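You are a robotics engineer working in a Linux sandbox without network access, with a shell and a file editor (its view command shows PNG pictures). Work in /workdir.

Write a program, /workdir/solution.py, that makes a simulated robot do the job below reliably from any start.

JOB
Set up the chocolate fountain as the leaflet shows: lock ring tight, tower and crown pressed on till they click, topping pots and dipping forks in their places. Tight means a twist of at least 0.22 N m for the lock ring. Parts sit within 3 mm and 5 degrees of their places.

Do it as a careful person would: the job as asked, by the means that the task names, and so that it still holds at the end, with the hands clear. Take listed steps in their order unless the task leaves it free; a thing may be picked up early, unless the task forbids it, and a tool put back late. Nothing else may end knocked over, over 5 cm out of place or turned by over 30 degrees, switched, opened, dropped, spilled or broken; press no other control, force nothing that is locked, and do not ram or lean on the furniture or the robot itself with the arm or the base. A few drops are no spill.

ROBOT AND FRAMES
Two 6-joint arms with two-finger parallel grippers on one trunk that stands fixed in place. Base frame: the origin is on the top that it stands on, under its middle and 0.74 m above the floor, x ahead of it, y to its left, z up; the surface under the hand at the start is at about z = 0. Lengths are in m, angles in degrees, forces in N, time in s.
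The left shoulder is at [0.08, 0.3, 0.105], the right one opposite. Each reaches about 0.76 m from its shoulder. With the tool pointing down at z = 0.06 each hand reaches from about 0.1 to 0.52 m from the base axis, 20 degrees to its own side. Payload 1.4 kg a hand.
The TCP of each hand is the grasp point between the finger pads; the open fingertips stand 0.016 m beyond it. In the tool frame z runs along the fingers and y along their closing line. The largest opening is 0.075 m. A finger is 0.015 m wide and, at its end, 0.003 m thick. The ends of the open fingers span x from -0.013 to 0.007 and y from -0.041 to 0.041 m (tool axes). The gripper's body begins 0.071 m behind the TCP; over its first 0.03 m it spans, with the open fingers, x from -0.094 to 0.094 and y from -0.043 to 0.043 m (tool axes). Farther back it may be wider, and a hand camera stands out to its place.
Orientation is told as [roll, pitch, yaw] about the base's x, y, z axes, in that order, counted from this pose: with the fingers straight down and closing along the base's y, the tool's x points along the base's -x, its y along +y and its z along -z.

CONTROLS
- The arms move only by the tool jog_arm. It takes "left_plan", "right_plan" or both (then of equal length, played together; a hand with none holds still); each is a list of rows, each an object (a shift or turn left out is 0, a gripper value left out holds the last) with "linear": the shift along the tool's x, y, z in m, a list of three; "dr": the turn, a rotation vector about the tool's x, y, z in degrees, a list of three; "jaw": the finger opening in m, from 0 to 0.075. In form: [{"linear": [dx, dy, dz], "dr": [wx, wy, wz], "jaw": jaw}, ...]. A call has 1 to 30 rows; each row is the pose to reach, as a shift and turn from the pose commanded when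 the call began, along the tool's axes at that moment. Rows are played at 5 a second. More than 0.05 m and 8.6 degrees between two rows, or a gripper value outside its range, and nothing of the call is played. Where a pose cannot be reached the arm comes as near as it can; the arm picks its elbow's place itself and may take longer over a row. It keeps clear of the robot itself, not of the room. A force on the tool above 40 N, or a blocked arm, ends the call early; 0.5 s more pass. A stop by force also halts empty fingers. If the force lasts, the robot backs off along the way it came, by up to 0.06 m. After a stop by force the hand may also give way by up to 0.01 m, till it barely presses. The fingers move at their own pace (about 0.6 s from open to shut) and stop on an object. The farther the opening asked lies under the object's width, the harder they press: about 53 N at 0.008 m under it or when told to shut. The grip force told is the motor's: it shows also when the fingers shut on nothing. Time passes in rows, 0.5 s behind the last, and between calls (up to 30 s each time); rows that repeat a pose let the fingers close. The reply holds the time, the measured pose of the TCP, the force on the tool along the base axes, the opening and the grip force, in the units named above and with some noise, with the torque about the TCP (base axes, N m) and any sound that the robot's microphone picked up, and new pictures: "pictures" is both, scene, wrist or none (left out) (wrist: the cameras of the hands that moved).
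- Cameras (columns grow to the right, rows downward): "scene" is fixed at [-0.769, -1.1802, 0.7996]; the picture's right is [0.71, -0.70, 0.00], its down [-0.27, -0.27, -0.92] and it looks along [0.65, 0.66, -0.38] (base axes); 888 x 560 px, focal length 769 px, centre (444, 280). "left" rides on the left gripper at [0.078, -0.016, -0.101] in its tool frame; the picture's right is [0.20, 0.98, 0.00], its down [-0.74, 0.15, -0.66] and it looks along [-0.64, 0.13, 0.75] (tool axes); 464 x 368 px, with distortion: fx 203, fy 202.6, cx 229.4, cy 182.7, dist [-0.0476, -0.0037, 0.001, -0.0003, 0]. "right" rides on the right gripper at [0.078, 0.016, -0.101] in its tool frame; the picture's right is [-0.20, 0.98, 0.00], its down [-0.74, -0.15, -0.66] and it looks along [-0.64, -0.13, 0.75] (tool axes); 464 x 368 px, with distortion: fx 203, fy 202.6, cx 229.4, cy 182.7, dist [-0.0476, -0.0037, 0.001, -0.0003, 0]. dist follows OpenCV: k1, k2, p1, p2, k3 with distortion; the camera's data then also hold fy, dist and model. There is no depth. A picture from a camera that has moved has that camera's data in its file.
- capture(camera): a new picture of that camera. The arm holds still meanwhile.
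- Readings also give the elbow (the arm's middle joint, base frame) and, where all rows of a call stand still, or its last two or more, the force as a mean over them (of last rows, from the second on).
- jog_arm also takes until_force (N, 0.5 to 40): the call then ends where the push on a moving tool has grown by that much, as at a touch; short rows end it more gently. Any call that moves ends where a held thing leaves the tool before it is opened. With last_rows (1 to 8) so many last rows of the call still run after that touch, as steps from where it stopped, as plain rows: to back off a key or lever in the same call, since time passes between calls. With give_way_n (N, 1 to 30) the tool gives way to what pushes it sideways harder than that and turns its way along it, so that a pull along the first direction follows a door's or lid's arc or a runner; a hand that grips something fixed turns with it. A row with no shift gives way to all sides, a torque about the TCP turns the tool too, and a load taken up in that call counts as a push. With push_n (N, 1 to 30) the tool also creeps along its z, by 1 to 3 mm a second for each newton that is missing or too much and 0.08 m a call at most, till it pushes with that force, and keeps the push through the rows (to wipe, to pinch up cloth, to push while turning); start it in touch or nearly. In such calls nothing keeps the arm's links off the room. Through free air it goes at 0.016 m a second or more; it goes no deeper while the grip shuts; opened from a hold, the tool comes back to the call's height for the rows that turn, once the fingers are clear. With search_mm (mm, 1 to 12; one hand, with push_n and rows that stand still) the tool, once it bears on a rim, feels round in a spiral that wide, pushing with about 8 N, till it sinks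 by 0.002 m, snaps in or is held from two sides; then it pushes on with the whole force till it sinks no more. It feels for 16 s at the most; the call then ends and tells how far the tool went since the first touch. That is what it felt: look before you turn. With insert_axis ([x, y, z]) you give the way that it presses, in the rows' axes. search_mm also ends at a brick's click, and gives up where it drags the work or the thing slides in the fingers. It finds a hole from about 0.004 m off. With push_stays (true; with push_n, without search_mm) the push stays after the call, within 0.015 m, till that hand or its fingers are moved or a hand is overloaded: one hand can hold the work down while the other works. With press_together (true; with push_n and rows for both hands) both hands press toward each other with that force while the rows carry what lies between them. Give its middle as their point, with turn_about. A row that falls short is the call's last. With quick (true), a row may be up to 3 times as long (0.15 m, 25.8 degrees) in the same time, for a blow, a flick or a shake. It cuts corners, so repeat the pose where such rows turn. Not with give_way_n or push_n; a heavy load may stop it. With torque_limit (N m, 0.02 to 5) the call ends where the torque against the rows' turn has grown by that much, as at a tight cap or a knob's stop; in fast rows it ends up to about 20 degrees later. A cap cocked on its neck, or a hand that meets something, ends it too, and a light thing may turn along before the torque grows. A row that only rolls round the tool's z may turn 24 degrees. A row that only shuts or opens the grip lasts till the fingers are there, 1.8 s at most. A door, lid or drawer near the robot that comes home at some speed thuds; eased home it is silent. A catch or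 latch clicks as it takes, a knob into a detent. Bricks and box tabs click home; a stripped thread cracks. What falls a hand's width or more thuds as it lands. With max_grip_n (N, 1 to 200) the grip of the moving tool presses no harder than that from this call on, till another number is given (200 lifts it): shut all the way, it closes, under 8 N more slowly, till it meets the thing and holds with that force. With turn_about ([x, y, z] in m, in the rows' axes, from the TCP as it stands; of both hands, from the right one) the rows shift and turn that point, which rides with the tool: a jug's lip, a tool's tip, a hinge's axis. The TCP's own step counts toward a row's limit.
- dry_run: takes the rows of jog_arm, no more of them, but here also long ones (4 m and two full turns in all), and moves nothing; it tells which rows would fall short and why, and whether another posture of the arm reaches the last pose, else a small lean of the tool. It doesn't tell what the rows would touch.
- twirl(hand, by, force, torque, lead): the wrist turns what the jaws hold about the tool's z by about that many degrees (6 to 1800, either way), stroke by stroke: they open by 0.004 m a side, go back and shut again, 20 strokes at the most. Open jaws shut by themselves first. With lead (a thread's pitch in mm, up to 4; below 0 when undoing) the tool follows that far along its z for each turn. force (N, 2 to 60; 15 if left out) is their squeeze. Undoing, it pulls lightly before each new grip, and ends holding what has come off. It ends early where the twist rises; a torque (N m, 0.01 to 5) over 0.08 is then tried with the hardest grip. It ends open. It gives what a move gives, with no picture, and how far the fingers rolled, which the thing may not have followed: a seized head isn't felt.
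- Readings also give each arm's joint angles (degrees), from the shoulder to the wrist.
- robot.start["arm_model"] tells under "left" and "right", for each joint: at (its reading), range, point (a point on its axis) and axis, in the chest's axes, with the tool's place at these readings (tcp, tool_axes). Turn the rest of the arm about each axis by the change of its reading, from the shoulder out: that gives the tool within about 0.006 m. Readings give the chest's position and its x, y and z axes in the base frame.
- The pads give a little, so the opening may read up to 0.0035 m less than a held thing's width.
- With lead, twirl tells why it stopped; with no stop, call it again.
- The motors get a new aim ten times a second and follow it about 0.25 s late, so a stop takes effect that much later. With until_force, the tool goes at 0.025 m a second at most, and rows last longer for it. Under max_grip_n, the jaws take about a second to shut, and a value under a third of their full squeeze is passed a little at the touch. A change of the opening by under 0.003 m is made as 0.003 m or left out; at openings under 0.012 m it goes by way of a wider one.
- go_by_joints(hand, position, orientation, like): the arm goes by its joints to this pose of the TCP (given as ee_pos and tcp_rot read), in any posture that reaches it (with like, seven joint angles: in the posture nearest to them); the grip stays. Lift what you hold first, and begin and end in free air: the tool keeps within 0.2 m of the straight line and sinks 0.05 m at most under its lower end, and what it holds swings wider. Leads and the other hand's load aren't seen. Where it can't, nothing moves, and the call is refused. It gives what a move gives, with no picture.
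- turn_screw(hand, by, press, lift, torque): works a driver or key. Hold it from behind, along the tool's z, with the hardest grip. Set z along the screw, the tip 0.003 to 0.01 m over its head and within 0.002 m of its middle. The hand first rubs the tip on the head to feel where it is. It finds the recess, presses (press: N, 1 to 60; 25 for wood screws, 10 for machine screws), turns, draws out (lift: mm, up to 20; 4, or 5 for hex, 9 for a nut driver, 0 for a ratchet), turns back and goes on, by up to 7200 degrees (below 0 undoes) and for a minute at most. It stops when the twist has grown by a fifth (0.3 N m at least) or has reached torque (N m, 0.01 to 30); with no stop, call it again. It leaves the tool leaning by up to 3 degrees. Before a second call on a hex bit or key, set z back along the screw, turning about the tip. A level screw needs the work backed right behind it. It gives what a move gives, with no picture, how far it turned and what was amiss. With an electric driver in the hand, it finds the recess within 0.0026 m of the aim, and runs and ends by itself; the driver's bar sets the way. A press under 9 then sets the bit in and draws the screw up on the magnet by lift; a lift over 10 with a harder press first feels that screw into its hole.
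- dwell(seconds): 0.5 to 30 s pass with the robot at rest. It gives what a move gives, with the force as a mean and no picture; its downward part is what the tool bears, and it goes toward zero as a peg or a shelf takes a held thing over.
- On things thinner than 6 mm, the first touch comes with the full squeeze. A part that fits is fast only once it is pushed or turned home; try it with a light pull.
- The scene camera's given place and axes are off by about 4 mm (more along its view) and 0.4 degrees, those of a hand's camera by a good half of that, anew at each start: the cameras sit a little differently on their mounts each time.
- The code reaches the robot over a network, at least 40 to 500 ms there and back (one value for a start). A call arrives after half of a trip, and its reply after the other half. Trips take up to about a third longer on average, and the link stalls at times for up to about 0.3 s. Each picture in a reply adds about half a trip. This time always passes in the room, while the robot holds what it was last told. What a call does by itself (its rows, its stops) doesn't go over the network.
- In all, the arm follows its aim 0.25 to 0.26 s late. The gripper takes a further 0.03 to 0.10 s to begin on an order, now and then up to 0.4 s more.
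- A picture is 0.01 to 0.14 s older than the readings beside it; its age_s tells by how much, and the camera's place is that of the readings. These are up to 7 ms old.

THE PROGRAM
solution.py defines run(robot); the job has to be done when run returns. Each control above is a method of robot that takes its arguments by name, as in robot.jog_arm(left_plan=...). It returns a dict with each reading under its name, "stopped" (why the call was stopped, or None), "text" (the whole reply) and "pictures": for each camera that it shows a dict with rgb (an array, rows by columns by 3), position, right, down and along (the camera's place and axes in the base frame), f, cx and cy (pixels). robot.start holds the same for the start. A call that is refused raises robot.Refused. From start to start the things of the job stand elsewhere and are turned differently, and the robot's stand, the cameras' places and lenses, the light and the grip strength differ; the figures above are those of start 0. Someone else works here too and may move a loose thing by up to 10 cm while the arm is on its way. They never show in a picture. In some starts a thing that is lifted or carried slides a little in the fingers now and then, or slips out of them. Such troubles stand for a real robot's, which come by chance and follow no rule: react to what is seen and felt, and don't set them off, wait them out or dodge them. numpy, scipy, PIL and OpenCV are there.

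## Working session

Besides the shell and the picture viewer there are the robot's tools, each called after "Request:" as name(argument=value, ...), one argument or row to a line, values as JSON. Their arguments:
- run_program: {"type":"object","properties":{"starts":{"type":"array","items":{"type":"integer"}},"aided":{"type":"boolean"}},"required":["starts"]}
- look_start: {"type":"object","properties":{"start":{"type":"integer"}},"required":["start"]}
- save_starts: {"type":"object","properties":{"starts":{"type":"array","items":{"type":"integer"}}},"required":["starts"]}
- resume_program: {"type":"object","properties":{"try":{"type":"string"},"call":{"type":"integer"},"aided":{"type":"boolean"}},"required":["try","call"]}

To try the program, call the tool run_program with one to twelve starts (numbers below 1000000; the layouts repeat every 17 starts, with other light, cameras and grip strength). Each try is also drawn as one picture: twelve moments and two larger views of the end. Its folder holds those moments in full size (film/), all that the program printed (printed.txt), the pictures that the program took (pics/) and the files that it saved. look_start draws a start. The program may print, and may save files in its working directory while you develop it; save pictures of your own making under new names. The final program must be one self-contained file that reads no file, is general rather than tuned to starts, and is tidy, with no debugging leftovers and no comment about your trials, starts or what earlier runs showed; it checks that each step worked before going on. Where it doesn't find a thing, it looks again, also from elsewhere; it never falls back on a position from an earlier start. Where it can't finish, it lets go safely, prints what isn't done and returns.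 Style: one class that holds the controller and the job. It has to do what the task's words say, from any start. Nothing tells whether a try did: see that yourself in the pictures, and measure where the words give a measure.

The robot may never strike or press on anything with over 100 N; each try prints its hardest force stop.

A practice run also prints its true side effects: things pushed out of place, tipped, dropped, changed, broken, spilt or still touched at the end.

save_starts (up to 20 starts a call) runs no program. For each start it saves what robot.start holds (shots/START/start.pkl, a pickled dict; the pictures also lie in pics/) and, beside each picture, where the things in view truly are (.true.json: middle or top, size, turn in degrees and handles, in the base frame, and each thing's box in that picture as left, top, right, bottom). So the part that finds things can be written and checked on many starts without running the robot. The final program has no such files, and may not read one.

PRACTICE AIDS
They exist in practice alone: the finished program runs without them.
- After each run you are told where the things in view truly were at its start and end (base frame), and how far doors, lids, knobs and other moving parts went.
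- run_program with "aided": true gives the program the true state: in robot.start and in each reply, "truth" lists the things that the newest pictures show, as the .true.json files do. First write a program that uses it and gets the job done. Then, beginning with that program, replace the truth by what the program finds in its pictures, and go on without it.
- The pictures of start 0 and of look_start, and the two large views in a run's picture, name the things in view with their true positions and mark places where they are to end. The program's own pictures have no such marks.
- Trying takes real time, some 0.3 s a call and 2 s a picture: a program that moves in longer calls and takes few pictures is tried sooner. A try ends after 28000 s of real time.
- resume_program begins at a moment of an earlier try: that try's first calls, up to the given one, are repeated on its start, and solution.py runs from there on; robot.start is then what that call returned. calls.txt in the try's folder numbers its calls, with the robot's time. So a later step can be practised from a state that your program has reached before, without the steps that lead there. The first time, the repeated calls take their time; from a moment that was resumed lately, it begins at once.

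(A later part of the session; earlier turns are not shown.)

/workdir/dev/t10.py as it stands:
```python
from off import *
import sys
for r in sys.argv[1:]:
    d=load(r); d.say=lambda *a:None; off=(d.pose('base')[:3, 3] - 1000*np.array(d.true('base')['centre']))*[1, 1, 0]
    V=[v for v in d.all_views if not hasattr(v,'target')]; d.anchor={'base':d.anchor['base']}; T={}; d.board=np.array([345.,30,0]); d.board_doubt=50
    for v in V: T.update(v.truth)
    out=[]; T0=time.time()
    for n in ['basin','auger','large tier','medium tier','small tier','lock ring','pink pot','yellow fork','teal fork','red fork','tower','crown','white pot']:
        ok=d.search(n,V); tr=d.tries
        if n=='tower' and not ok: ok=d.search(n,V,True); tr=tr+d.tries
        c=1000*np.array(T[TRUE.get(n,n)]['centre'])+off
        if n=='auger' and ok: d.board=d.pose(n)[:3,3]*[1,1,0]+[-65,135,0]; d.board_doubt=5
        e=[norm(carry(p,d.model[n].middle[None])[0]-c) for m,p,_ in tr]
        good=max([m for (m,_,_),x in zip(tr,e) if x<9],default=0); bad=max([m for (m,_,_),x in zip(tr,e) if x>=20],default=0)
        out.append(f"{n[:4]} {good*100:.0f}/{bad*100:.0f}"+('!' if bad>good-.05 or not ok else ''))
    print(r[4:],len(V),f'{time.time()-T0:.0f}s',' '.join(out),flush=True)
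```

```bash
cd /workdir; for r in runs/013*; do echo $r $(grep -v share $r/dev.txt | cut -c1-40 | tr '\n' ';'); done; cd dev; (OMP_NUM_THREADS=1 python3 t10.py 013_start18 013_start23 013_start26 > /tmp/o1 &  OMP_NUM_THREADS=1 python3 t10.py 013_start31 013_start32 013_start33 > /tmp/o2; wait); cat /tmp/o1 /tmp/o2
```

```text
runs/013_start18 True;cal 8;survey 8 105.87252759933472;cal 8;survey 8 199.4109537601471;
runs/013_start23 True;cal 7;survey 8 110.28800535202026;cal 8;survey 8 200.46384596824646;
runs/013_start26 True;cal 8;survey 8 121.03558230400085;cal 8;survey 8 219.31129670143127;
runs/013_start31 True;cal 8;survey 8 108.6033673286438;cal 8;survey 8 206.84801506996155;
runs/013_start32 True;cal 8;survey 8 114.30659055709839;cal 8;survey 8 213.86805653572083;
runs/013_start33 True;cal 8;survey 8 105.22104454040527;cal 8;survey 8 192.2395932674408;
start18 35 156s basi 56/16 auge 49/22 larg 42/36 medi 47/39 smal 47/32 lock 80/20 pink 60/0 yell 37/0 teal 49/0 red  35/0 towe 52/33 crow 78/41 whit 58/57!
start23 35 164s basi 56/21 auge 50/21 larg 64/26 medi 63/28 smal 43/26 lock 68/13 pink 40/0 yell 34/0! teal 42/0 red  46/9 towe 53/31 crow 70/34 whit 55/49
start26 35 142s basi 60/18 auge 54/23 larg 61/29 medi 66/33 smal 45/35 lock 75/26 pink 50/19 yell 37/24 teal 62/0 red  49/13 towe 53/32 crow 67/36 whit 54/49!
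start31 35 180s basi 56/22 auge 52/30 larg 52/39 medi 45/44! smal 45/30 lock 74/28 pink 53/11 yell 42/0 teal 51/0 red  53/12 towe 48/33 crow 68/32 whit 50/58!
start32 35 153s basi 63/17 auge 39/27 larg 54/30 medi 65/37 smal 61/39 lock 75/25 pink 55/0 yell 0/20! teal 51/0 red  0/18! towe 54/32 crow 74/50 whit 70/55
start33 35 126s basi 61/18 auge 48/27 larg 61/35 medi 62/44 smal 45/49! lock 77/22 pink 53/0 yell 0/0! teal 42/0 red  47/20 towe 47/28 crow 78/39 whit 71/42
```

```bash
cd /workdir && ls -la . src dev runs && wc -l src/*.py dev/*.py && cat src/a_head.py src/b_shapes.py src/c_math.py
```

```text
.:
total 92
drwxr-xr-x  9 agent agent  4096 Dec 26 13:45 .
drwxr-xr-x 22 root  root   4096 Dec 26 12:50 ..
drwxr-xr-x  2 agent agent  4096 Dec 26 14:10 dev
drwxr-xr-x  2 agent agent  4096 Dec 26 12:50 pics
drwxr-xr-x 22 agent agent  4096 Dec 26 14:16 runs
drwxr-xr-x 19 agent agent  4096 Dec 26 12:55 shots
-rw-r--r--  1 agent agent 53683 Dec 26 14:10 solution.py
drwxr-xr-x  2 agent agent  4096 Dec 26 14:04 src
drwxr-xr-x  3 agent agent  4096 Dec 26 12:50 start0
drwxr-xr-x  2 agent agent  4096 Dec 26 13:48 v

dev:
total 288
drwxr-xr-x 2 agent agent  4096 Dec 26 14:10 .
drwxr-xr-x 9 agent agent  4096 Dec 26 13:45 ..
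-rw-r--r-- 1 agent agent  1014 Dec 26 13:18 base0.pkl
-rw-r--r-- 1 agent agent  6469 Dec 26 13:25 base1.pkl
-rw-r--r-- 1 agent agent 51158 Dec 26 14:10 core.py
-rw-r--r-- 1 agent agent  2096 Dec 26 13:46 devkit.py
-rw-r--r-- 1 agent agent 48266 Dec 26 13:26 err.pkl
-rw-r--r-- 1 agent agent  4542 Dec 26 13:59 fitshape.py
-rw-r--r-- 1 agent agent 11167 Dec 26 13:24 geo0.py
-rw-r--r-- 1 agent agent  2169 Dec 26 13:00 kin.py
-rw-r--r-- 1 agent agent 53254 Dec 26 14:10 kit.py
-rw-r--r-- 1 agent agent   715 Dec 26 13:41 lay.py
-rw-r--r-- 1 agent agent  1879 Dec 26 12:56 lib0.py
-rw-r--r-- 1 agent agent  7155 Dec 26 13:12 lib1.py
-rwxr-xr-x 1 agent agent   299 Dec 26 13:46 mk.sh
-rw-r--r-- 1 agent agent  2600 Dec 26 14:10 off.py
-rw-r--r-- 1 agent agent  1044 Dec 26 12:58 sheet.py
-rw-r--r-- 1 agent agent  1530 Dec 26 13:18 t1.py
-rw-r--r-- 1 agent agent  1166 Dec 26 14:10 t10.py
-rw-r--r-- 1 agent agent  1012 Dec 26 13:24 t2.py
-rw-r--r-- 1 agent agent  1546 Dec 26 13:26 t3.py
-rw-r--r-- 1 agent agent  1531 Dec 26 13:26 t4.py
-rw-r--r-- 1 agent agent   310 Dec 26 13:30 t5.py
-rw-r--r-- 1 agent agent  2200 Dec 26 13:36 t6.py
-rw-r--r-- 1 agent agent  1885 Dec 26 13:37 t7.py
-rw-r--r-- 1 agent agent   710 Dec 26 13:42 t8.py
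-rw-r--r-- 1 agent agent   689 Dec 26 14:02 t9.py
-rw-r--r-- 1 agent agent  2810 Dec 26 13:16 vis0.py
-rw-r--r-- 1 agent agent   633 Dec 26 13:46 x1.py
-rw-r--r-- 1 agent agent  1565 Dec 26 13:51 x2.py
-rw-r--r-- 1 agent agent   429 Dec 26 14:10 x3.py

runs:
total 88
drwxr-xr-x 22 agent agent 4096 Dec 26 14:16 .
drwxr-xr-x  9 agent agent 4096 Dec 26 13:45 ..
drwxr-xr-x  4 agent agent 4096 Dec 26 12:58 002_start0
drwxr-xr-x  4 agent agent 4096 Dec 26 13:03 003_start0
drwxr-xr-x  4 agent agent 4096 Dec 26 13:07 004_start0
drwxr-xr-x  4 agent agent 4096 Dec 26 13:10 005_start0
drwxr-xr-x  4 agent agent 4096 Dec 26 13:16 006_start0
drwxr-xr-x  4 agent agent 4096 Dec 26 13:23 007_start4
drwxr-xr-x  4 agent agent 4096 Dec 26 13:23 007_start8
drwxr-xr-x  4 agent agent 4096 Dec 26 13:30 008_start3
drwxr-xr-x  4 agent agent 4096 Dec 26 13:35 009_start3
drwxr-xr-x  4 agent agent 4096 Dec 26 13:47 010_start0
drwxr-xr-x  4 agent agent 4096 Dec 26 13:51 011_start0
drwxr-xr-x  4 agent agent 4096 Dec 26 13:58 012_start10
drwxr-xr-x  4 agent agent 4096 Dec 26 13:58 012_start3
drwxr-xr-x  4 agent agent 4096 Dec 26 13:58 012_start8
drwxr-xr-x  4 agent agent 4096 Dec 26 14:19 013_start18
drwxr-xr-x  4 agent agent 4096 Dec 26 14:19 013_start23
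drwxr-xr-x  4 agent agent 4096 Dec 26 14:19 013_start26
drwxr-xr-x  4 agent agent 4096 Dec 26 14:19 013_start31
drwxr-xr-x  4 agent agent 4096 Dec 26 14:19 013_start32
drwxr-xr-x  4 agent agent 4096 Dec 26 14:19 013_start33

src:
total 76
drwxr-xr-x 2 agent agent  4096 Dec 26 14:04 .
drwxr-xr-x 9 agent agent  4096 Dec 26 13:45 ..
-rw-r--r-- 1 agent agent  1519 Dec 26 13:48 a_head.py
-rw-r--r-- 1 agent agent  2865 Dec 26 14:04 b_shapes.py
-rw-r--r-- 1 agent agent  1930 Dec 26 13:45 c_math.py
-rw-r--r-- 1 agent agent 12439 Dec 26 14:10 d_init.py
-rw-r--r-- 1 agent agent 13341 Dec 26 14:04 e_vision.py
-rw-r--r-- 1 agent agent  9944 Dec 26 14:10 f_motion.py
-rw-r--r-- 1 agent agent  9120 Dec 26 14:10 g_find.py
    36 src/a_head.py
    46 src/b_shapes.py
    67 src/c_math.py
   218 src/d_init.py
   240 src/e_vision.py
   178 src/f_motion.py
   163 src/g_find.py
   948 dev/core.py
    36 dev/devkit.py
    58 dev/fitshape.py
   177 dev/geo0.py
    41 dev/kin.py
   984 dev/kit.py
    16 dev/lay.py
    35 dev/lib0.py
   136 dev/lib1.py
    42 dev/off.py
    19 dev/sheet.py
    24 dev/t1.py
    16 dev/t10.py
    17 dev/t2.py
    27 dev/t3.py
    24 dev/t4.py
     6 dev/t5.py
    36 dev/t6.py
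    29 dev/t7.py
    13 dev/t8.py
    11 dev/t9.py
    47 dev/vis0.py
    13 dev/x1.py
    26 dev/x2.py
    11 dev/x3.py
  3740 total
"""Sets up the chocolate fountain in the leaflet's order.

Lengths are in mm, angles in degrees and poses are 4 x 4 matrices. Every thing
has a shape model whose edges are fitted to the hand cameras' pictures. One
Kalman filter turns these fits into the things' poses and the arms' errors.
"""
from types import SimpleNamespace

import cv2
import numpy as np
from scipy.sparse.csgraph import dijkstra
from scipy.spatial.transform import Rotation

SIDE = {'left': 1, 'right': -1}
UPPER_ARM, FOREARM, ELBOW_BEND, WRIST = 264.0, 252.24, 13.76, 74.0
TCP = (44.0, 0.0, 166.4)
JOINT_LOW = np.array([-148, -88, 26, -88, 2, -118])
JOINT_HIGH = np.array([173, 118, 175, 88, 178, 118])
MAST = ((50, 0, 0), (-120, 0, 550))
OPEN = 75.0
BOARD = 8.0
FAR = 75

# An arm's errors in the filter: joint offsets, sag of four joints per N m, the
# foot's pose, the camera's pose, and what is left over at the present posture.
OFFSETS, SAG, FOOT, MOUNT, REST = (slice(0, 6), slice(6, 10), slice(10, 16),
                                   slice(16, 22), slice(22, 28))
ARM_MEAN = np.r_[np.zeros(6), 0.05, 0.1, 0.35, 1.0, np.zeros(18)]
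ARM_SPREAD = np.r_[0.7, 1, 1, 3, 3, 3, 0.06, 0.12, 0.3, 0.5, 6, 4, 3, 0.5, 0.7, 0.3,
                   2, 2, 2, 0.3, 0.3, 0.3, 0.6, 0.6, 0.6, 0.15, 0.15, 0.15]

# A finger in slices along the tool's z: z, least x, thickness.
FINGER = ((16, -7, 3), (8, -13, 4.5), (0, -20, 6), (-10, -31, 8.5), (-20, -42, 12),
          (-33, -60, 17), (-45, -100, 22), (-58, -100, 25), (-70, -48, 25))
FINGER_EDGE = 6.0

# Round bodies are closed (radius, height) outlines: up the outside, down the inside.
HOUSING = [(0, 9), (67.6, 9), (60.2, 64.9), (56.4, 69.2), (7.06, 69.2), (7.06, 87), (2.9, 87),
           (2.9, 100), (0.8, 103), (0, 103)]
SEAT = [(29, 9), (29, 15.8), (25.9, 15.8), (25.9, 9)]
HOLE = [(11.3, 44.6), (11.3, 44.9), (5.7, 44.9), (5.7, 44.6)]
BASIN = [(8.7, 0), (59, 0), (65.6, 2), (70.3, 5.8), (73.3, 11.3), (77.8, 28.8), (81.6, 29.6), (81.6, 30),
         (76.3, 30), (71, 11.5), (68.5, 7), (64.5, 4.2), (59, 3.2), (8.7, 3.2)]
RING = [(8.4, 0), (23.4, 0), (23.4, 12.8), (12.5, 12.8), (13.1, 17), (11.6, 22), (8.4, 22)]
AUGER = [(0, 0), (6.4, 0), (6.4, 13.5), (4.6, 13.5), (4.6, 106), (6.4, 106), (6.4, 121), (4, 124), (0, 124)]
TOWER = [(14.2, 0), (23, 0), (23, 35), (20.5, 35), (20.5, 65), (18, 65), (18, 95), (15.5, 95),
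         (15.5, 120), (13.2, 120)]
LARGE = [(57.7, 0), (56.8, 5.4), (53.2, 10.3), (48.3, 13.7), (39, 16.8), (23.6, 18.5), (23.6, 29),
         (20.8, 29), (20.8, 17)]
MEDIUM = [(46.7, 0), (45.8, 5.7), (43.4, 9.4), (39.3, 12.6), (32.5, 15.1), (21.1, 16.6), (21.1, 27),
          (18.3, 27), (18.3, 15)]
SMALL = [(35.9, 0), (35.1, 5.3), (33.5, 8.4), (30.1, 11.6), (26, 13.2), (18.7, 14.5), (18.7, 25),
         (15.8, 25), (15.8, 13)]
CROWN = [(16.3, 0), (18.6, 0), (18.8, 10.5), (24.7, 20.6), (24.3, 21), (16.2, 11.1), (11.8, 11.1),
         (11.8, 10), (16.3, 10)]
POT = [(0, 0), (22.9, 0), (23.5, 32), (21.3, 32), (21.3, 24.5), (0, 24.5)]
FORK = [(0, 0), (1.6, 0), (1.6, 64), (3.8, 64), (5.9, 69.7), (6, 101.7), (3.9, 105), (0, 105)]

SEATS = {'white pot': (-124.3, 34.5), 'pink pot': (-124.3, -34.5)}
HOLES = {'yellow fork': (125.4, 40), 'teal fork': (125.4, 0), 'red fork': (125.4, -40)}
# Things that can lie on their sides: the lean of the axis, and the height of its middle.
LYING = {'tower': (94.8, 20.9), 'auger': (90, 12.2), **dict.fromkeys(HOLES, (86.4, 4.9))}
SHAPES = {
    'base': dict(outline=HOUSING, colour='pink',
                 extras=[(SEAT, at) for at in SEATS.values()] + [(HOLE, at) for at in HOLES.values()],
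                 boxes=[((-160, -72, 0), (160, 72, 9), 20), ((108.4, -58, 9), (142.4, 58, 44.6), 0)]),
    'basin': dict(outline=BASIN, colour='grey'),
    'lock ring': dict(outline=RING, colour='dark'),
    'auger': dict(outline=AUGER, colour='grey', helix=(12.2, 15, 106, 17.6)),
    'tower': dict(outline=TOWER, colour='grey'),
    'large tier': dict(outline=LARGE, colour='grey'),
    'medium tier': dict(outline=MEDIUM, colour='grey'),
    'small tier': dict(outline=SMALL, colour='grey'),
    'crown': dict(outline=CROWN, colour='grey'),
    'white pot': dict(outline=POT, colour='grey'),
    'pink pot': dict(outline=POT, colour='pink'),
    'yellow fork': dict(outline=FORK, colour='yellow'),
    'teal fork': dict(outline=FORK, colour='teal'),
    'red fork': dict(outline=FORK, colour='red'),
}


def twist(v):
    """Poses from rows of a shift and a rotation vector."""
    v = np.asarray(v, float)
    pose = shift(v[..., 0], v[..., 1], v[..., 2])
    turns = Rotation.from_rotvec(v[..., 3:].reshape(-1, 3), degrees=True)
    pose[..., :3, :3] = turns.as_matrix().reshape(v.shape[:-1] + (3, 3))
    return pose


def untwist(pose):
    turns = Rotation.from_matrix(pose[..., :3, :3].reshape(-1, 3, 3)).as_rotvec(degrees=True)
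    return np.concatenate([pose[..., :3, 3], turns.reshape(pose.shape[:-2] + (3,))], -1)


def shift(x, y, z):
    pose = np.tile(np.eye(4), np.broadcast(x, y, z).shape + (1, 1))
    pose[..., 0, 3], pose[..., 1, 3], pose[..., 2, 3] = x, y, z
    return pose


def turn(axis, angle):
    i, j = {'x': (1, 2), 'y': (2, 0), 'z': (0, 1)}[axis]
    pose = np.tile(np.eye(4), np.shape(angle) + (1, 1))
    pose[..., i, i] = pose[..., j, j] = cos(angle)
    pose[..., j, i], pose[..., i, j] = sin(angle), -sin(angle)
    return pose


def inverse(pose):
    back = pose.copy()
    back[..., :3, :3] = np.swapaxes(pose[..., :3, :3], -1, -2)
    back[..., :3, 3] = -np.einsum('...ji,...j->...i', pose[..., :3, :3], pose[..., :3, 3])
    return back


def carry(pose, points):
    """Rows of points, moved by one pose or by each of many."""
    return points @ np.swapaxes(pose[..., :3, :3], -1, -2) + pose[..., None, :3, 3]


def lean(pose):
    """The angle between a pose's z and the vertical."""
    return np.degrees(np.arccos(np.clip(pose[..., 2, 2], -1, 1)))


def sin(angle):
    return np.sin(np.radians(angle))


def cos(angle):
    return np.cos(np.radians(angle))


def atan(y, x):
    return np.degrees(np.arctan2(y, x))


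def norm(v):
    return np.sqrt(np.einsum('...i,...i', v, v))


def to_segment(points, a, b):
    a, along = np.asarray(a, float), np.subtract(b, a)
    share = np.clip((points - a) @ along / (along @ along), 0, 1)
    return norm(points - a - share[..., None] * along)
```

```bash
cd /workdir && cat src/d_init.py src/e_vision.py
```

```text
class Fountain:
    """The controller and the job."""

    def __init__(self, robot):
        self.robot = robot
        self.reading = dict(robot.start)
        self.random = np.random.default_rng(0)
        self.model = {name: self.build(**shape) for name, shape in SHAPES.items()}
        self.aim = {hand: self.read_pose(hand) for hand in SIDE}
        self.mount = {hand: inverse(self.aim[hand]) @ self.told_camera(robot.start['pictures'][hand])
                      for hand in SIDE}
        self.jaw = dict.fromkeys(SIDE, OPEN)
        self.held = dict.fromkeys(SIDE)
        self.anchor = {}
        self.views = []
        self.board, self.board_doubt, self.floor = np.array([345.0, 30, 0]), 50.0, 135.0
        self.sounds = ''
        self.slot, size = {}, 0
        for name in [*SIDE, *SHAPES]:
            count = len(ARM_MEAN) if name in SIDE else 6
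            self.slot[name], size = np.arange(size, size + count), size + count
        self.state, self.spread = np.zeros(size), np.zeros((size, size))
        self.posture = {hand: self.joints(hand) for hand in SIDE}
        for hand in SIDE:
            self.state[self.slot[hand]] = ARM_MEAN
            self.reset(self.slot[hand], np.diag(ARM_SPREAD ** 2))

    # ---- Kinematics ----

    def read_pose(self, hand):
        """The tool's pose as the motors tell it."""
        roll, pitch, yaw = self.reading[hand + '_tcp_rot']
        place = 1000 * np.array(self.reading[hand + '_ee_pos'])
        return shift(*place) @ turn('z', yaw) @ turn('y', pitch) @ turn('x', roll) @ turn('y', 180)

    def joints(self, hand):
        return self.told_joints(hand, self.read_pose(hand))

    @staticmethod
    def chain(hand, q, foot=np.eye(4)):
        """The frames of the shoulder, the elbow, the two wrist joints and the tool."""
        side = SIDE[hand]
        q = np.moveaxis(np.asarray(q, float), -1, 0)
        shoulder = shift(60, 300 * side, 105) @ foot @ turn('z', -side * q[0]) @ shift(20, 0, 0)
        elbow = shoulder @ turn('y', q[1]) @ shift(0, 0, UPPER_ARM)
        wrist = elbow @ turn('y', q[2] - ELBOW_BEND) @ shift(0, 0, FOREARM)
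        swivel = wrist @ turn('y', q[3] + ELBOW_BEND) @ shift(0, 0, WRIST)
        tool = swivel @ turn('x', side * (90 - q[4])) @ turn('z', -side * q[5]) @ shift(*TCP)
        return shoulder, elbow, wrist, swivel, tool

    @staticmethod
    def told_joints(hand, tool):
        """The joint angles at which the motors would tell these tool poses."""
        side = SIDE[hand]
        x, y, z = np.moveaxis((tool @ shift(*np.negative(TCP)))[..., :3, 3] - (60, 300 * side, 105), -1, 0)
        heading = atan(y, x)
        local = turn('z', -heading) @ tool
        pitch = atan(local[..., 0, 2], local[..., 2, 2]) % 360
        swivel = np.degrees(np.arcsin(np.clip(local[..., 1, 2], -1, 1)))
        out, up = np.hypot(x, y) - 20 - WRIST * sin(pitch), z - WRIST * cos(pitch)
        bend = (out ** 2 + up ** 2 - UPPER_ARM ** 2 - FOREARM ** 2) / (2 * UPPER_ARM * FOREARM)
        bend = np.degrees(np.arccos(np.clip(bend, -1, 1)))
        shoulder = atan(out, up) - atan(FOREARM * sin(bend), UPPER_ARM + FOREARM * cos(bend))
        elbow = bend + ELBOW_BEND
        return np.stack([-side * heading, shoulder, elbow, pitch - shoulder - elbow, 90 + side * swivel,
                         -side * atan(local[..., 1, 0], local[..., 1, 1])], -1)

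    def links(self, hand, q, state=None):
        """Where the arm's frames truly are at these readings."""
        errors = (self.state if state is None else state)[..., self.slot[hand]]
        q = np.asarray(q, float)
        pitch = q[..., 1:4].sum(-1)
        wrist = (0.98 + 0.6 * sin(q[..., 4])) * sin(pitch)
        elbow = wrist + 4.57 * sin(q[..., 1] + q[..., 2] - ELBOW_BEND)
        loads = np.stack([elbow + 7.9 * sin(q[..., 1]), elbow, wrist, 0.6 * cos(pitch) * -cos(q[..., 4])], -1)
        true = q + errors[..., OFFSETS]
        true[..., 1:5] += errors[..., SAG] * loads
        *frames, tool = self.chain(hand, true, twist(errors[..., FOOT]))
        return (*frames, tool @ twist(errors[..., REST]))

    def tool(self, hand, state=None):
        """Where the tool truly is now."""
        return self.links(hand, self.joints(hand), state)[-1]

    def solve(self, hand, tool):
        """The readings at which the tool truly has these poses."""
        q = self.told_joints(hand, tool)
        for _ in range(3):
            q = self.told_joints(hand, self.chain(hand, q)[-1] @ inverse(self.links(hand, q)[-1]) @ tool)
        return q

    def joint_room(self, hand, q):
        """How far the joints are from their limits, both as read and truly."""
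        offsets = self.state[self.slot[hand]][OFFSETS]
        return np.minimum(q + np.minimum(offsets, 0) - JOINT_LOW, JOINT_HIGH - q - np.maximum(offsets, 0)).min(-1)

    # ---- Shape models ----

    @staticmethod
    def build(outline, colour, extras=(), boxes=(), helix=None):
        """A thing's edges, its surfaces and its distance fields."""
        curves, normals, cones, sides, fields = [], [], [], [], []
        for body, (x, y) in [(outline, (0, 0)), *extras]:
            corners = np.array(body, float)
            steps = np.roll(corners, -1, 0) - corners
            ways = steps / norm(steps)[:, None]
            for (r, z), (dr, dz), way, before in zip(corners, steps, ways, np.roll(ways, 1, 0)):
                if r > 2:
                    around = np.linspace(0, 360, int(6.3 * r))
                    curves.append(np.c_[x + r * cos(around), y + r * sin(around), z + 0 * around])
                    faces = np.array([way, before if way @ before > cos(38) else -way])
                    normals.append(carry(turn('z', around[1:]), np.c_[faces[:, 1], (0, 0), -faces[:, 0]]))
                if r + dr / 2 > 0:
                    cones.append((x, y, r, z, dr, dz or 0.01))
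                if dz > 1.5:
                    shares = np.arange(1, np.hypot(dr, dz) - 0.5) / np.hypot(dr, dz)
                    sides += [(x, y, r + dr * s, z + dz * s, dr / dz) for s in shares]
            solid = np.zeros((2 * int(corners[:, 1].max() + 2 * FAR), 2 * int(corners[:, 0].max() + FAR)), np.uint8)
            cv2.fillPoly(solid, [np.int32(np.round(2 * (corners + (0, FAR))))], 1)
            if body is outline:
                z, r = np.argwhere(solid).T / 2 - [[FAR], [0]]
                picks = np.searchsorted(np.cumsum(r), np.linspace(0, r.sum(), 42)[1:-1])
                around = 137.5 * np.arange(40)
                spots = np.c_[r[picks] * cos(around), r[picks] * sin(around), z[picks]]
            if helix:
                solid[2 * (FAR + helix[1]):2 * (FAR + helix[2]), :int(2 * helix[0])] = 1
            fields.append(((x, y), cv2.distanceTransform(1 - solid, cv2.DIST_L2, 5) / 2 - 3.0 * solid))
        for (x0, y0, z0), (x1, y1, z1), trim in boxes:
            lines = [((x0 + trim, y, z1), (x1 - trim, y, z1)) for y in (y0, y1)]
            lines += [((x, y0 + trim, z1), (x, y1 - trim, z1)) for x in (x0, x1)]
            lines += [((x, y, z0), (x, y, z1)) for x in (x0, x1) for y in (y0, y1) if not trim]
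            curves += [np.linspace(a, b, int(norm(np.subtract(b, a)) / 2)) for a, b in lines]
        if helix:
            r, low, high, pitch = helix
            z = np.arange(low, high, pitch / 6.3 / r)
            curves.append(np.c_[r * cos(360 * z / pitch), r * sin(360 * z / pitch), z])
        points = np.vstack([(c[1:] + c[:-1]) / 2 for c in curves])
        tangents = np.vstack([np.diff(c, axis=0) for c in curves])
        normals = np.vstack(normals)
        normals = np.vstack([normals, np.zeros((len(points) - len(normals), 2, 3))])
        radius, height = np.max(outline, 0)
        middle = np.array([0, 0, height / 2])
        return SimpleNamespace(points=points, tangents=tangents / norm(tangents)[:, None], normals=normals,
                               cones=np.array(cones),
                               sides=np.array(sides), boxes=[box[:2] for box in boxes], fields=fields,
                               radius=radius, height=height, middle=middle,
                               extent=norm(points - middle).max() + 5, colour=colour, spots=spots,
                               helix=helix)

    def gap(self, name, points):
        """The distance of points in a thing's frame from that thing, exact up to FAR."""
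        model, gaps = self.model[name], []
        for (x, y), field in model.fields:
            row = np.clip(2 * (points[:, 2] + FAR) + 0.5, 0, field.shape[0] - 1)
            column = np.clip(2 * np.hypot(points[:, 0] - x, points[:, 1] - y) + 0.5, 0, field.shape[1] - 1)
            gaps.append(field[row.astype(int), column.astype(int)])
        gaps += [norm(points - np.clip(points, low, high)) for low, high in model.boxes]
        return np.min(gaps, 0)

    def hides(self, name, points, eye):
        """Which points the thing hides from the eye, all in the thing's frame."""
        model = self.model[name]
        length = norm(eye - points)
        ray = (eye - points) / length[:, None]
        x, y, r, z, dr, dz = model.cones.T
        px, py, pz = points[:, :1] - x, points[:, 1:2] - y, points[:, 2:] - z
        wide, widening = r + pz * dr / dz, ray[:, 2:] * dr / dz
        a = ray[:, :1] ** 2 + ray[:, 1:2] ** 2 - widening ** 2 + 1e-12
        b = px * ray[:, :1] + py * ray[:, 1:2] - wide * widening
        square = b * b - a * (px * px + py * py - wide * wide)
        hidden = np.zeros(len(points), bool)
        for sign in (-1, 1):
            far = (sign * np.sqrt(np.maximum(square, 0)) - b) / a
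            share = (pz + far * ray[:, 2:]) / dz
            hidden |= ((square > 0) & (far > 1.5) & (far < length[:, None]) & (share > 0) & (share < 1)).any(1)
        for low, high in model.boxes:
            one, other = (np.add(low, 0.4) - points) / (ray + 1e-9), (np.add(high, -0.4) - points) / (ray + 1e-9)
            enters, leaves = np.minimum(one, other).max(1), np.maximum(one, other).min(1)
            hidden |= (enters < leaves) & (leaves > 0) & (enters < length)
        if model.helix:
            r, low, high, pitch = model.helix
            path = points[:, None] + np.linspace(1.5, 45, 30)[:, None] * ray[:, None]
            phase = np.floor(path[..., 2] / pitch - np.unwrap(np.arctan2(path[..., 1], path[..., 0])) / (2 * np.pi))
            within = (norm(path[..., :2]) < r) & (path[..., 2] > low) & (path[..., 2] < high)
            hidden |= (within[:, 1:] & (np.diff(phase) != 0)).any(1)
        return hidden

    def edges(self, name, seen, camera=None):
        """Points and tangents of the edges that show when the thing is at `seen` before a camera.

        Given the camera's pose, edges behind other things are left out too.
        """
        model = self.model[name]
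        eye = inverse(seen)[:3, 3]
        stride = max(1, round(norm(eye - model.middle) / 160))
        x, y, r, z, slope = model.sides[::stride].T
        grazing = (r + slope * (eye[2] - z)) / (np.hypot(eye[0] - x, eye[1] - y) + 1e-9)
        facing = (model.normals[::stride] * (eye - model.points[::stride])[:, None]).sum(-1)
        rim = facing.prod(1) <= 0
        points, tangents = [model.points[::stride][rim]], [model.tangents[::stride][rim]]
        for sign in (-1, 1):
            at = atan(eye[1] - y, eye[0] - x) + sign * np.degrees(np.arccos(np.clip(grazing, -1, 1)))
            points.append(np.c_[x + r * cos(at), y + r * sin(at), z][abs(grazing) < 0.98])
            tangents.append(np.c_[slope * cos(at), slope * sin(at), np.ones(len(z))][abs(grazing) < 0.98])
        points, tangents = np.vstack(points), np.vstack(tangents)
        shows = np.flatnonzero(~self.hides(name, points, eye))
        local = carry(seen, points[shows])
        cells = np.floor(80 * local[:, :2] / np.maximum(local[:, 2:], 1)) @ (1, 100000)
        shows = shows[np.sort(np.unique(cells, return_index=True)[1])]
        points, tangents = points[shows], tangents[shows]
        for other in self.anchor if camera is not None else ():
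            into = inverse(self.pose(other)) @ camera
            near = to_segment(self.model[other].middle, into[:3, 3], carry(into @ seen, model.middle[None])[0])
            if other != name and near < model.extent + self.model[other].extent:
                shows = ~self.hides(other, carry(into @ seen, points), into[:3, 3])
                points, tangents = points[shows], tangents[shows]
        return points, tangents

    # ---- Pictures ----

    @staticmethod
    def told_camera(picture):
        pose = shift(*(1000 * np.array(picture['position'])))
        axes = np.column_stack([picture['right'], picture['down'], picture['along']])
        pose[:3, :3] = Rotation.from_matrix(axes).as_matrix()
        return pose

    @staticmethod
    def project(view, points):
        """The pixels of points in the camera's frame."""
        lens = view.lens
        depth = np.maximum(points[..., 2], 1.0)
        x, y = points[..., 0] / depth, points[..., 1] / depth
        k1, k2, p1, p2, k3 = lens['dist']
        square = np.minimum(x * x + y * y, 3.0)
        scale = 1 + square * (k1 + square * (k2 + square * k3))
        return np.stack([lens['f'] * (x * scale + 2 * p1 * x * y + p2 * (square + 2 * x * x)) + lens['cx'],
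                         lens['fy'] * (y * scale + 2 * p2 * x * y + p1 * (square + 2 * y * y)) + lens['cy']], -1)

    @staticmethod
    def pick_pixels(image, pixels, *layer):
        """An image's values at these pixels; outside it, those at its border."""
        columns = np.clip(pixels[..., 0] + 0.5, 0, image.shape[1] - 1).astype(int)
        rows = np.clip(pixels[..., 1] + 0.5, 0, image.shape[0] - 1).astype(int)
        return image[(rows, columns, *layer)]

    def uncovered(self, view):
        """The part of a picture that the hand itself doesn't cover."""
        covered = np.ones(view.lens['rgb'].shape[:2], np.uint8)
        covered[3:-3, 3:-3] = 0
        half = view.gap / 2
        pieces = [[(x, side * y, z) for z, back, thick in pair for x in (back, FINGER_EDGE)
                   for y in (half, half + thick)] for pair in zip(FINGER, FINGER[1:]) for side in (-1, 1)]
        pieces.append([(x, y, z) for x in (-94, 8) for y in (-45, 45) for z in (-62, -160)])
        for piece in pieces:
            pixels = self.project(view, carry(inverse(view.mount), np.array(piece, float)))
            cv2.fillConvexPoly(covered, cv2.convexHull(np.int32(pixels)), 1)
        return cv2.dilate(covered, np.ones((7, 7), np.uint8)) == 0

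    def look(self, hand):
        """Takes a picture with a hand's camera."""
        picture = self.robot.capture(camera=hand)['pictures'][hand]
        view = SimpleNamespace(hand=hand, q=self.joints(hand), lens=picture, maps={},
                               gap=1000 * self.reading[hand + '_finger_gap'],
                               mount=inverse(self.read_pose(hand)) @ self.told_camera(picture),
                               image=cv2.GaussianBlur(picture['rgb'].astype(np.float32), (0, 0), 0.7))
        view.free = self.uncovered(view)
        self.loosen(hand, np.exp(-norm(view.q - self.posture[hand]) / 25))
        self.posture[hand] = view.q
        return view

    def camera(self, view, state=None):
        state = self.state if state is None else state
        error = twist(state[..., self.slot[view.hand][MOUNT]])
        return self.links(view.hand, view.q, state)[-1] @ view.mount @ error

    @staticmethod
    def edge_map(view, blur):
        """How clearly an edge of each of eight directions passes near each pixel."""
        if blur not in view.maps:
            across, down = cv2.Sobel(view.image, -1, 1, 0) / 8, cv2.Sobel(view.image, -1, 0, 1) / 8
            layers = []
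            for angle in np.arange(8) * 22.5:
                strength = norm(across * cos(angle) + down * sin(angle))
                strength = np.maximum(strength - 1.5 * norm(down * cos(angle) - across * sin(angle)) - 1, 0)
                strength = np.float32(view.free * strength / (strength + 4))
                near = cv2.GaussianBlur(cv2.dilate(strength, np.ones((2 * blur - 1,) * 2)), (0, 0), 0.6 * blur)
                layers.append((near - 0.7 * cv2.blur(near, (31, 31))) * view.free)
            view.maps[blur] = np.stack(layers, -1).astype(np.float16)
        return view.maps[blur]

    @staticmethod
    def colour_map(view, colour):
        """How well each pixel fits a colour, from 0 to 1."""
        if colour not in view.maps:
            red, green, blue = np.moveaxis(np.log(view.image + 4), -1, 0)
            warm, cool = red - green, blue - green
            ramp = lambda value, no, yes: np.clip((value - no) / (yes - no), 0, 1)
            fits = {'pink': lambda: ramp(warm, 0.2, 0.4) * ramp(cool, -0.08, 0.05),
                    'red': lambda: ramp(warm, 0.6, 0.9),
                    'teal': lambda: ramp(warm, -0.15, -0.4),
                    'yellow': lambda: ramp(cool, -0.8, -1.1) * ramp(warm, 0.6, 0.4),
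                    'grey': lambda: ramp(abs(warm) + abs(cool), 0.55, 0.35),
                    'dark': lambda: ramp(green - np.median(green[view.free]), -0.4, -0.7)}
            view.maps[colour] = np.float16(fits[colour]() * view.free)
        return view.maps[colour]

    def tint(self, view, name, seen):
        """The share of a thing's body that has its colour in the picture."""
        model = self.model[name]
        pixels = self.project(view, carry(seen, model.spots))
        fits = self.pick_pixels(self.colour_map(view, model.colour), pixels).sum(-1, dtype=float)
        return fits / (self.pick_pixels(view.free, pixels).sum(-1) + 2)

    def score(self, view, name, seen, guesses, blur, camera=None):
        """How well the picture bears out each of many poses before the camera, all near `seen`."""
        points, tangents = self.edges(name, seen, camera)
        stride = max(1, len(points) // 120)
        points, tangents = points[::stride], tangents[::stride]
        pixels = self.project(view, carry(guesses, points))
        along = self.project(view, carry(seen, points + 0.1 * tangents)) - self.project(view, carry(seen, points))
        direction = np.round(atan(along[:, 0], -along[:, 1]) / 22.5).astype(int) % 8
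        found = self.pick_pixels(self.edge_map(view, blur), pixels, direction)
        return found.sum(-1, dtype=float) / (len(points) + 5) + 0.15 * self.tint(view, name, guesses)

    def match(self, view, seen, points, tangents, reach):
        """Seeks each edge point in the picture, across the edge and up to `reach` pixels away."""
        pixels = self.project(view, carry(seen, points))
        shows = self.pick_pixels(view.free, pixels)
        points, pixels = points[shows], pixels[shows]
        if not len(points):
            return points, pixels, np.zeros(0), np.zeros(0, bool)
        along = self.project(view, carry(seen, points + 0.1 * tangents[shows])) - pixels
        along /= norm(along)[:, None] + 1e-9
        across = np.c_[-along[:, 1], along[:, 0]]
        steps = np.arange(-reach - 1, reach + 1.01, 0.5)
        lines = [np.float32(pixels[:, None] + steps[:, None] * across[:, None] + k * along[:, None])
                 for k in (-1, 0, 1)]
        lines = np.array([cv2.remap(view.image, line, None, cv2.INTER_LINEAR) for line in lines])
        profile = lines.mean(0)
        rise = norm(profile[:, 2:] - profile[:, :-2])
        aslant = norm(lines[2] - lines[0])[:, 2:-2] / 2
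        peak = (rise[:, 1:-1] >= rise[:, 2:]) & (rise[:, 1:-1] > rise[:, :-2]) & (rise[:, 1:-1] > 2 * aslant)
        merit = peak * np.sqrt(rise[:, 1:-1]) * np.exp(-0.5 * (steps[2:-2] / (0.6 * reach)) ** 2)
        rows, best = np.arange(len(points)), merit.argmax(1) + 1
        before, top, after = (rise[rows, best + k] for k in (-1, 0, 1))
        offset = steps[best + 1] + 0.25 * (before - after) / np.minimum(before - 2 * top + after, -1e-6)
        found = (merit.max(1) > 0) & (top > 2.5)
        return points, across, np.where(found, offset, 0), found

    def refine(self, view, name, seen, expected, doubt, camera=None, reaches=(4, 3, 2, 1.5, 1.5)):
        """Fits a thing's edges to the picture, starting at `seen` and drawn toward `expected`."""
        pull = np.linalg.inv(doubt + 1e-6 * np.eye(6))
        nudges = twist(np.vstack([np.zeros(6), 0.01 * np.eye(6)]))
        for reach in reaches:
            points, across, offset, found = self.match(view, seen, *self.edges(name, seen, camera), reach)
            pixels = self.project(view, carry(seen @ nudges, points))
            slopes = ((pixels[1:] - pixels[0]) * across).sum(-1).T / 0.01
            strayed, step = untwist(inverse(expected) @ seen), np.zeros(6)
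            for _ in range(3):
                weights = found / (1 + ((offset - slopes @ step) / (0.3 * reach)) ** 2) / 0.7 ** 2
                knows = slopes.T @ (slopes * weights[:, None])
                step = np.linalg.solve(knows + pull, slopes.T @ (weights * offset) - pull @ strayed)
            seen = seen @ twist(step)
        left = offset - slopes @ step
        hits = (found & (abs(left) < 0.7)).sum()
        strayed = untwist(inverse(expected) @ seen)
        return SimpleNamespace(seen=seen, knows=knows, urge=slopes.T @ (weights * left), hits=hits,
                               count=len(points), share=hits / (len(points) + 3), surprise=strayed @ pull @ strayed)

    # ---- The filter ----

    def reset(self, indices, doubt):
        self.spread[indices] = self.spread[:, indices] = 0
        self.spread[np.ix_(indices, indices)] = doubt

    def loosen(self, hand, kept):
        """Keeps only a share of the arm's left-over error, as after a change of posture."""
        rest = self.slot[hand][REST]
        self.state[rest] *= kept
        self.spread[rest] *= kept
        self.spread[:, rest] *= kept
        self.spread[rest, rest] += (1 - kept ** 2) * ARM_SPREAD[REST] ** 2

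    def holder(self, name):
        return next((hand for hand in SIDE if self.held[hand] == name), None)

    def pose(self, name, state=None):
        """A thing's pose in the room."""
        state = self.state if state is None else state
        pose = self.anchor[name] @ twist(state[..., self.slot[name]])
        return self.tool(self.holder(name), state) @ pose if self.holder(name) else pose

    def suppose(self, name, pose, spread):
        """Starts a thing's estimate anew; the spread is along and about the room's axes."""
        hand = self.holder(name)
        self.anchor[name] = inverse(self.tool(hand)) @ pose if hand else pose
        self.state[self.slot[name]] = 0
        axes = np.kron(np.eye(2), pose[:3, :3])
        self.reset(self.slot[name], axes.T @ np.diag(np.square(spread)) @ axes)

    def predict(self, view, name, state):
        """A thing's pose before the camera, and how that changes with the state."""
        used = np.concatenate([self.slot[key] for key in {view.hand, name, self.holder(name) or name}])
        states = np.tile(state, (len(used) + 1, 1))
        states[np.arange(len(used)) + 1, used] += 0.001
        seen = inverse(self.camera(view, states)) @ self.pose(name, states)
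        slopes = np.zeros((6, len(state)))
        slopes[:, used] = untwist(inverse(seen[0]) @ seen[1:]).T / 0.001
        return seen[0], slopes

    def locate(self, view, name):
        """The best fit of a thing within the doubt that the filter has of it."""
        expected, slopes = self.predict(view, name, self.state)
        doubt = slopes @ self.spread @ slopes.T + 1e-6 * np.eye(6)
        camera = self.camera(view)
        points = self.edges(name, expected, camera)[0]
        pixels = self.project(view, carry(expected, points))
        if self.pick_pixels(view.free, pixels).sum() < 12:
            return None
        root = np.linalg.cholesky(doubt)
        draws = self.random.normal(size=(1500, 6))
        wander = np.median(norm(self.project(view, carry(expected @ twist(draws[:40] @ root.T), points)) - pixels))
        starts = [expected]
        if wander > 1.5:
            for blur, scatter in ((3, 0), (2, 3.0), (1, 1.5)):
                if scatter:
                    draws = np.repeat(draws[:25], 30, 0) + self.random.normal(size=(750, 6)) * min(scatter / wander, 0.7)
                else:
                    draws *= 1.4
                merit = self.score(view, name, expected, expected @ twist(draws @ root.T), blur, camera)
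                draws = draws[np.argsort(0.002 * norm(draws) ** 2 - merit)]
            starts += list(expected @ twist(draws[[0, 3, 12]] @ root.T))
        fits = [self.refine(view, name, start, expected, doubt, camera) for start in starts]
        return max(fits, key=lambda fit: fit.share - 0.003 * fit.surprise)

    def absorb(self, view, name, fit):
        """Updates the filter with a fit."""
        soften = np.eye(6) + fit.knows @ np.diag([0.2, 0.2, 0.2, 0.15, 0.15, 0.15]) ** 2
        knows, urge = np.linalg.solve(soften, fit.knows), np.linalg.solve(soften, fit.urge)
        state = self.state
        for _ in range(3):
            seen, slopes = self.predict(view, name, state)
            before = untwist(inverse(fit.seen) @ seen) + slopes @ (self.state - state)
            gain = self.spread @ slopes.T @ np.linalg.inv(np.eye(6) + knows @ slopes @ self.spread @ slopes.T)
            state = self.state + gain @ (urge - knows @ before)
        self.state = state
        self.spread -= gain @ knows @ slopes @ self.spread
        self.spread = (self.spread + self.spread.T) / 2

    def observe(self, view, name, least=0.45):
        """Measures a thing in a picture; tells whether it was there."""
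        fit = self.locate(view, name)
        if fit is None or fit.share < least or fit.surprise > 40:
            return False
        self.absorb(view, name, fit)
        return True
```

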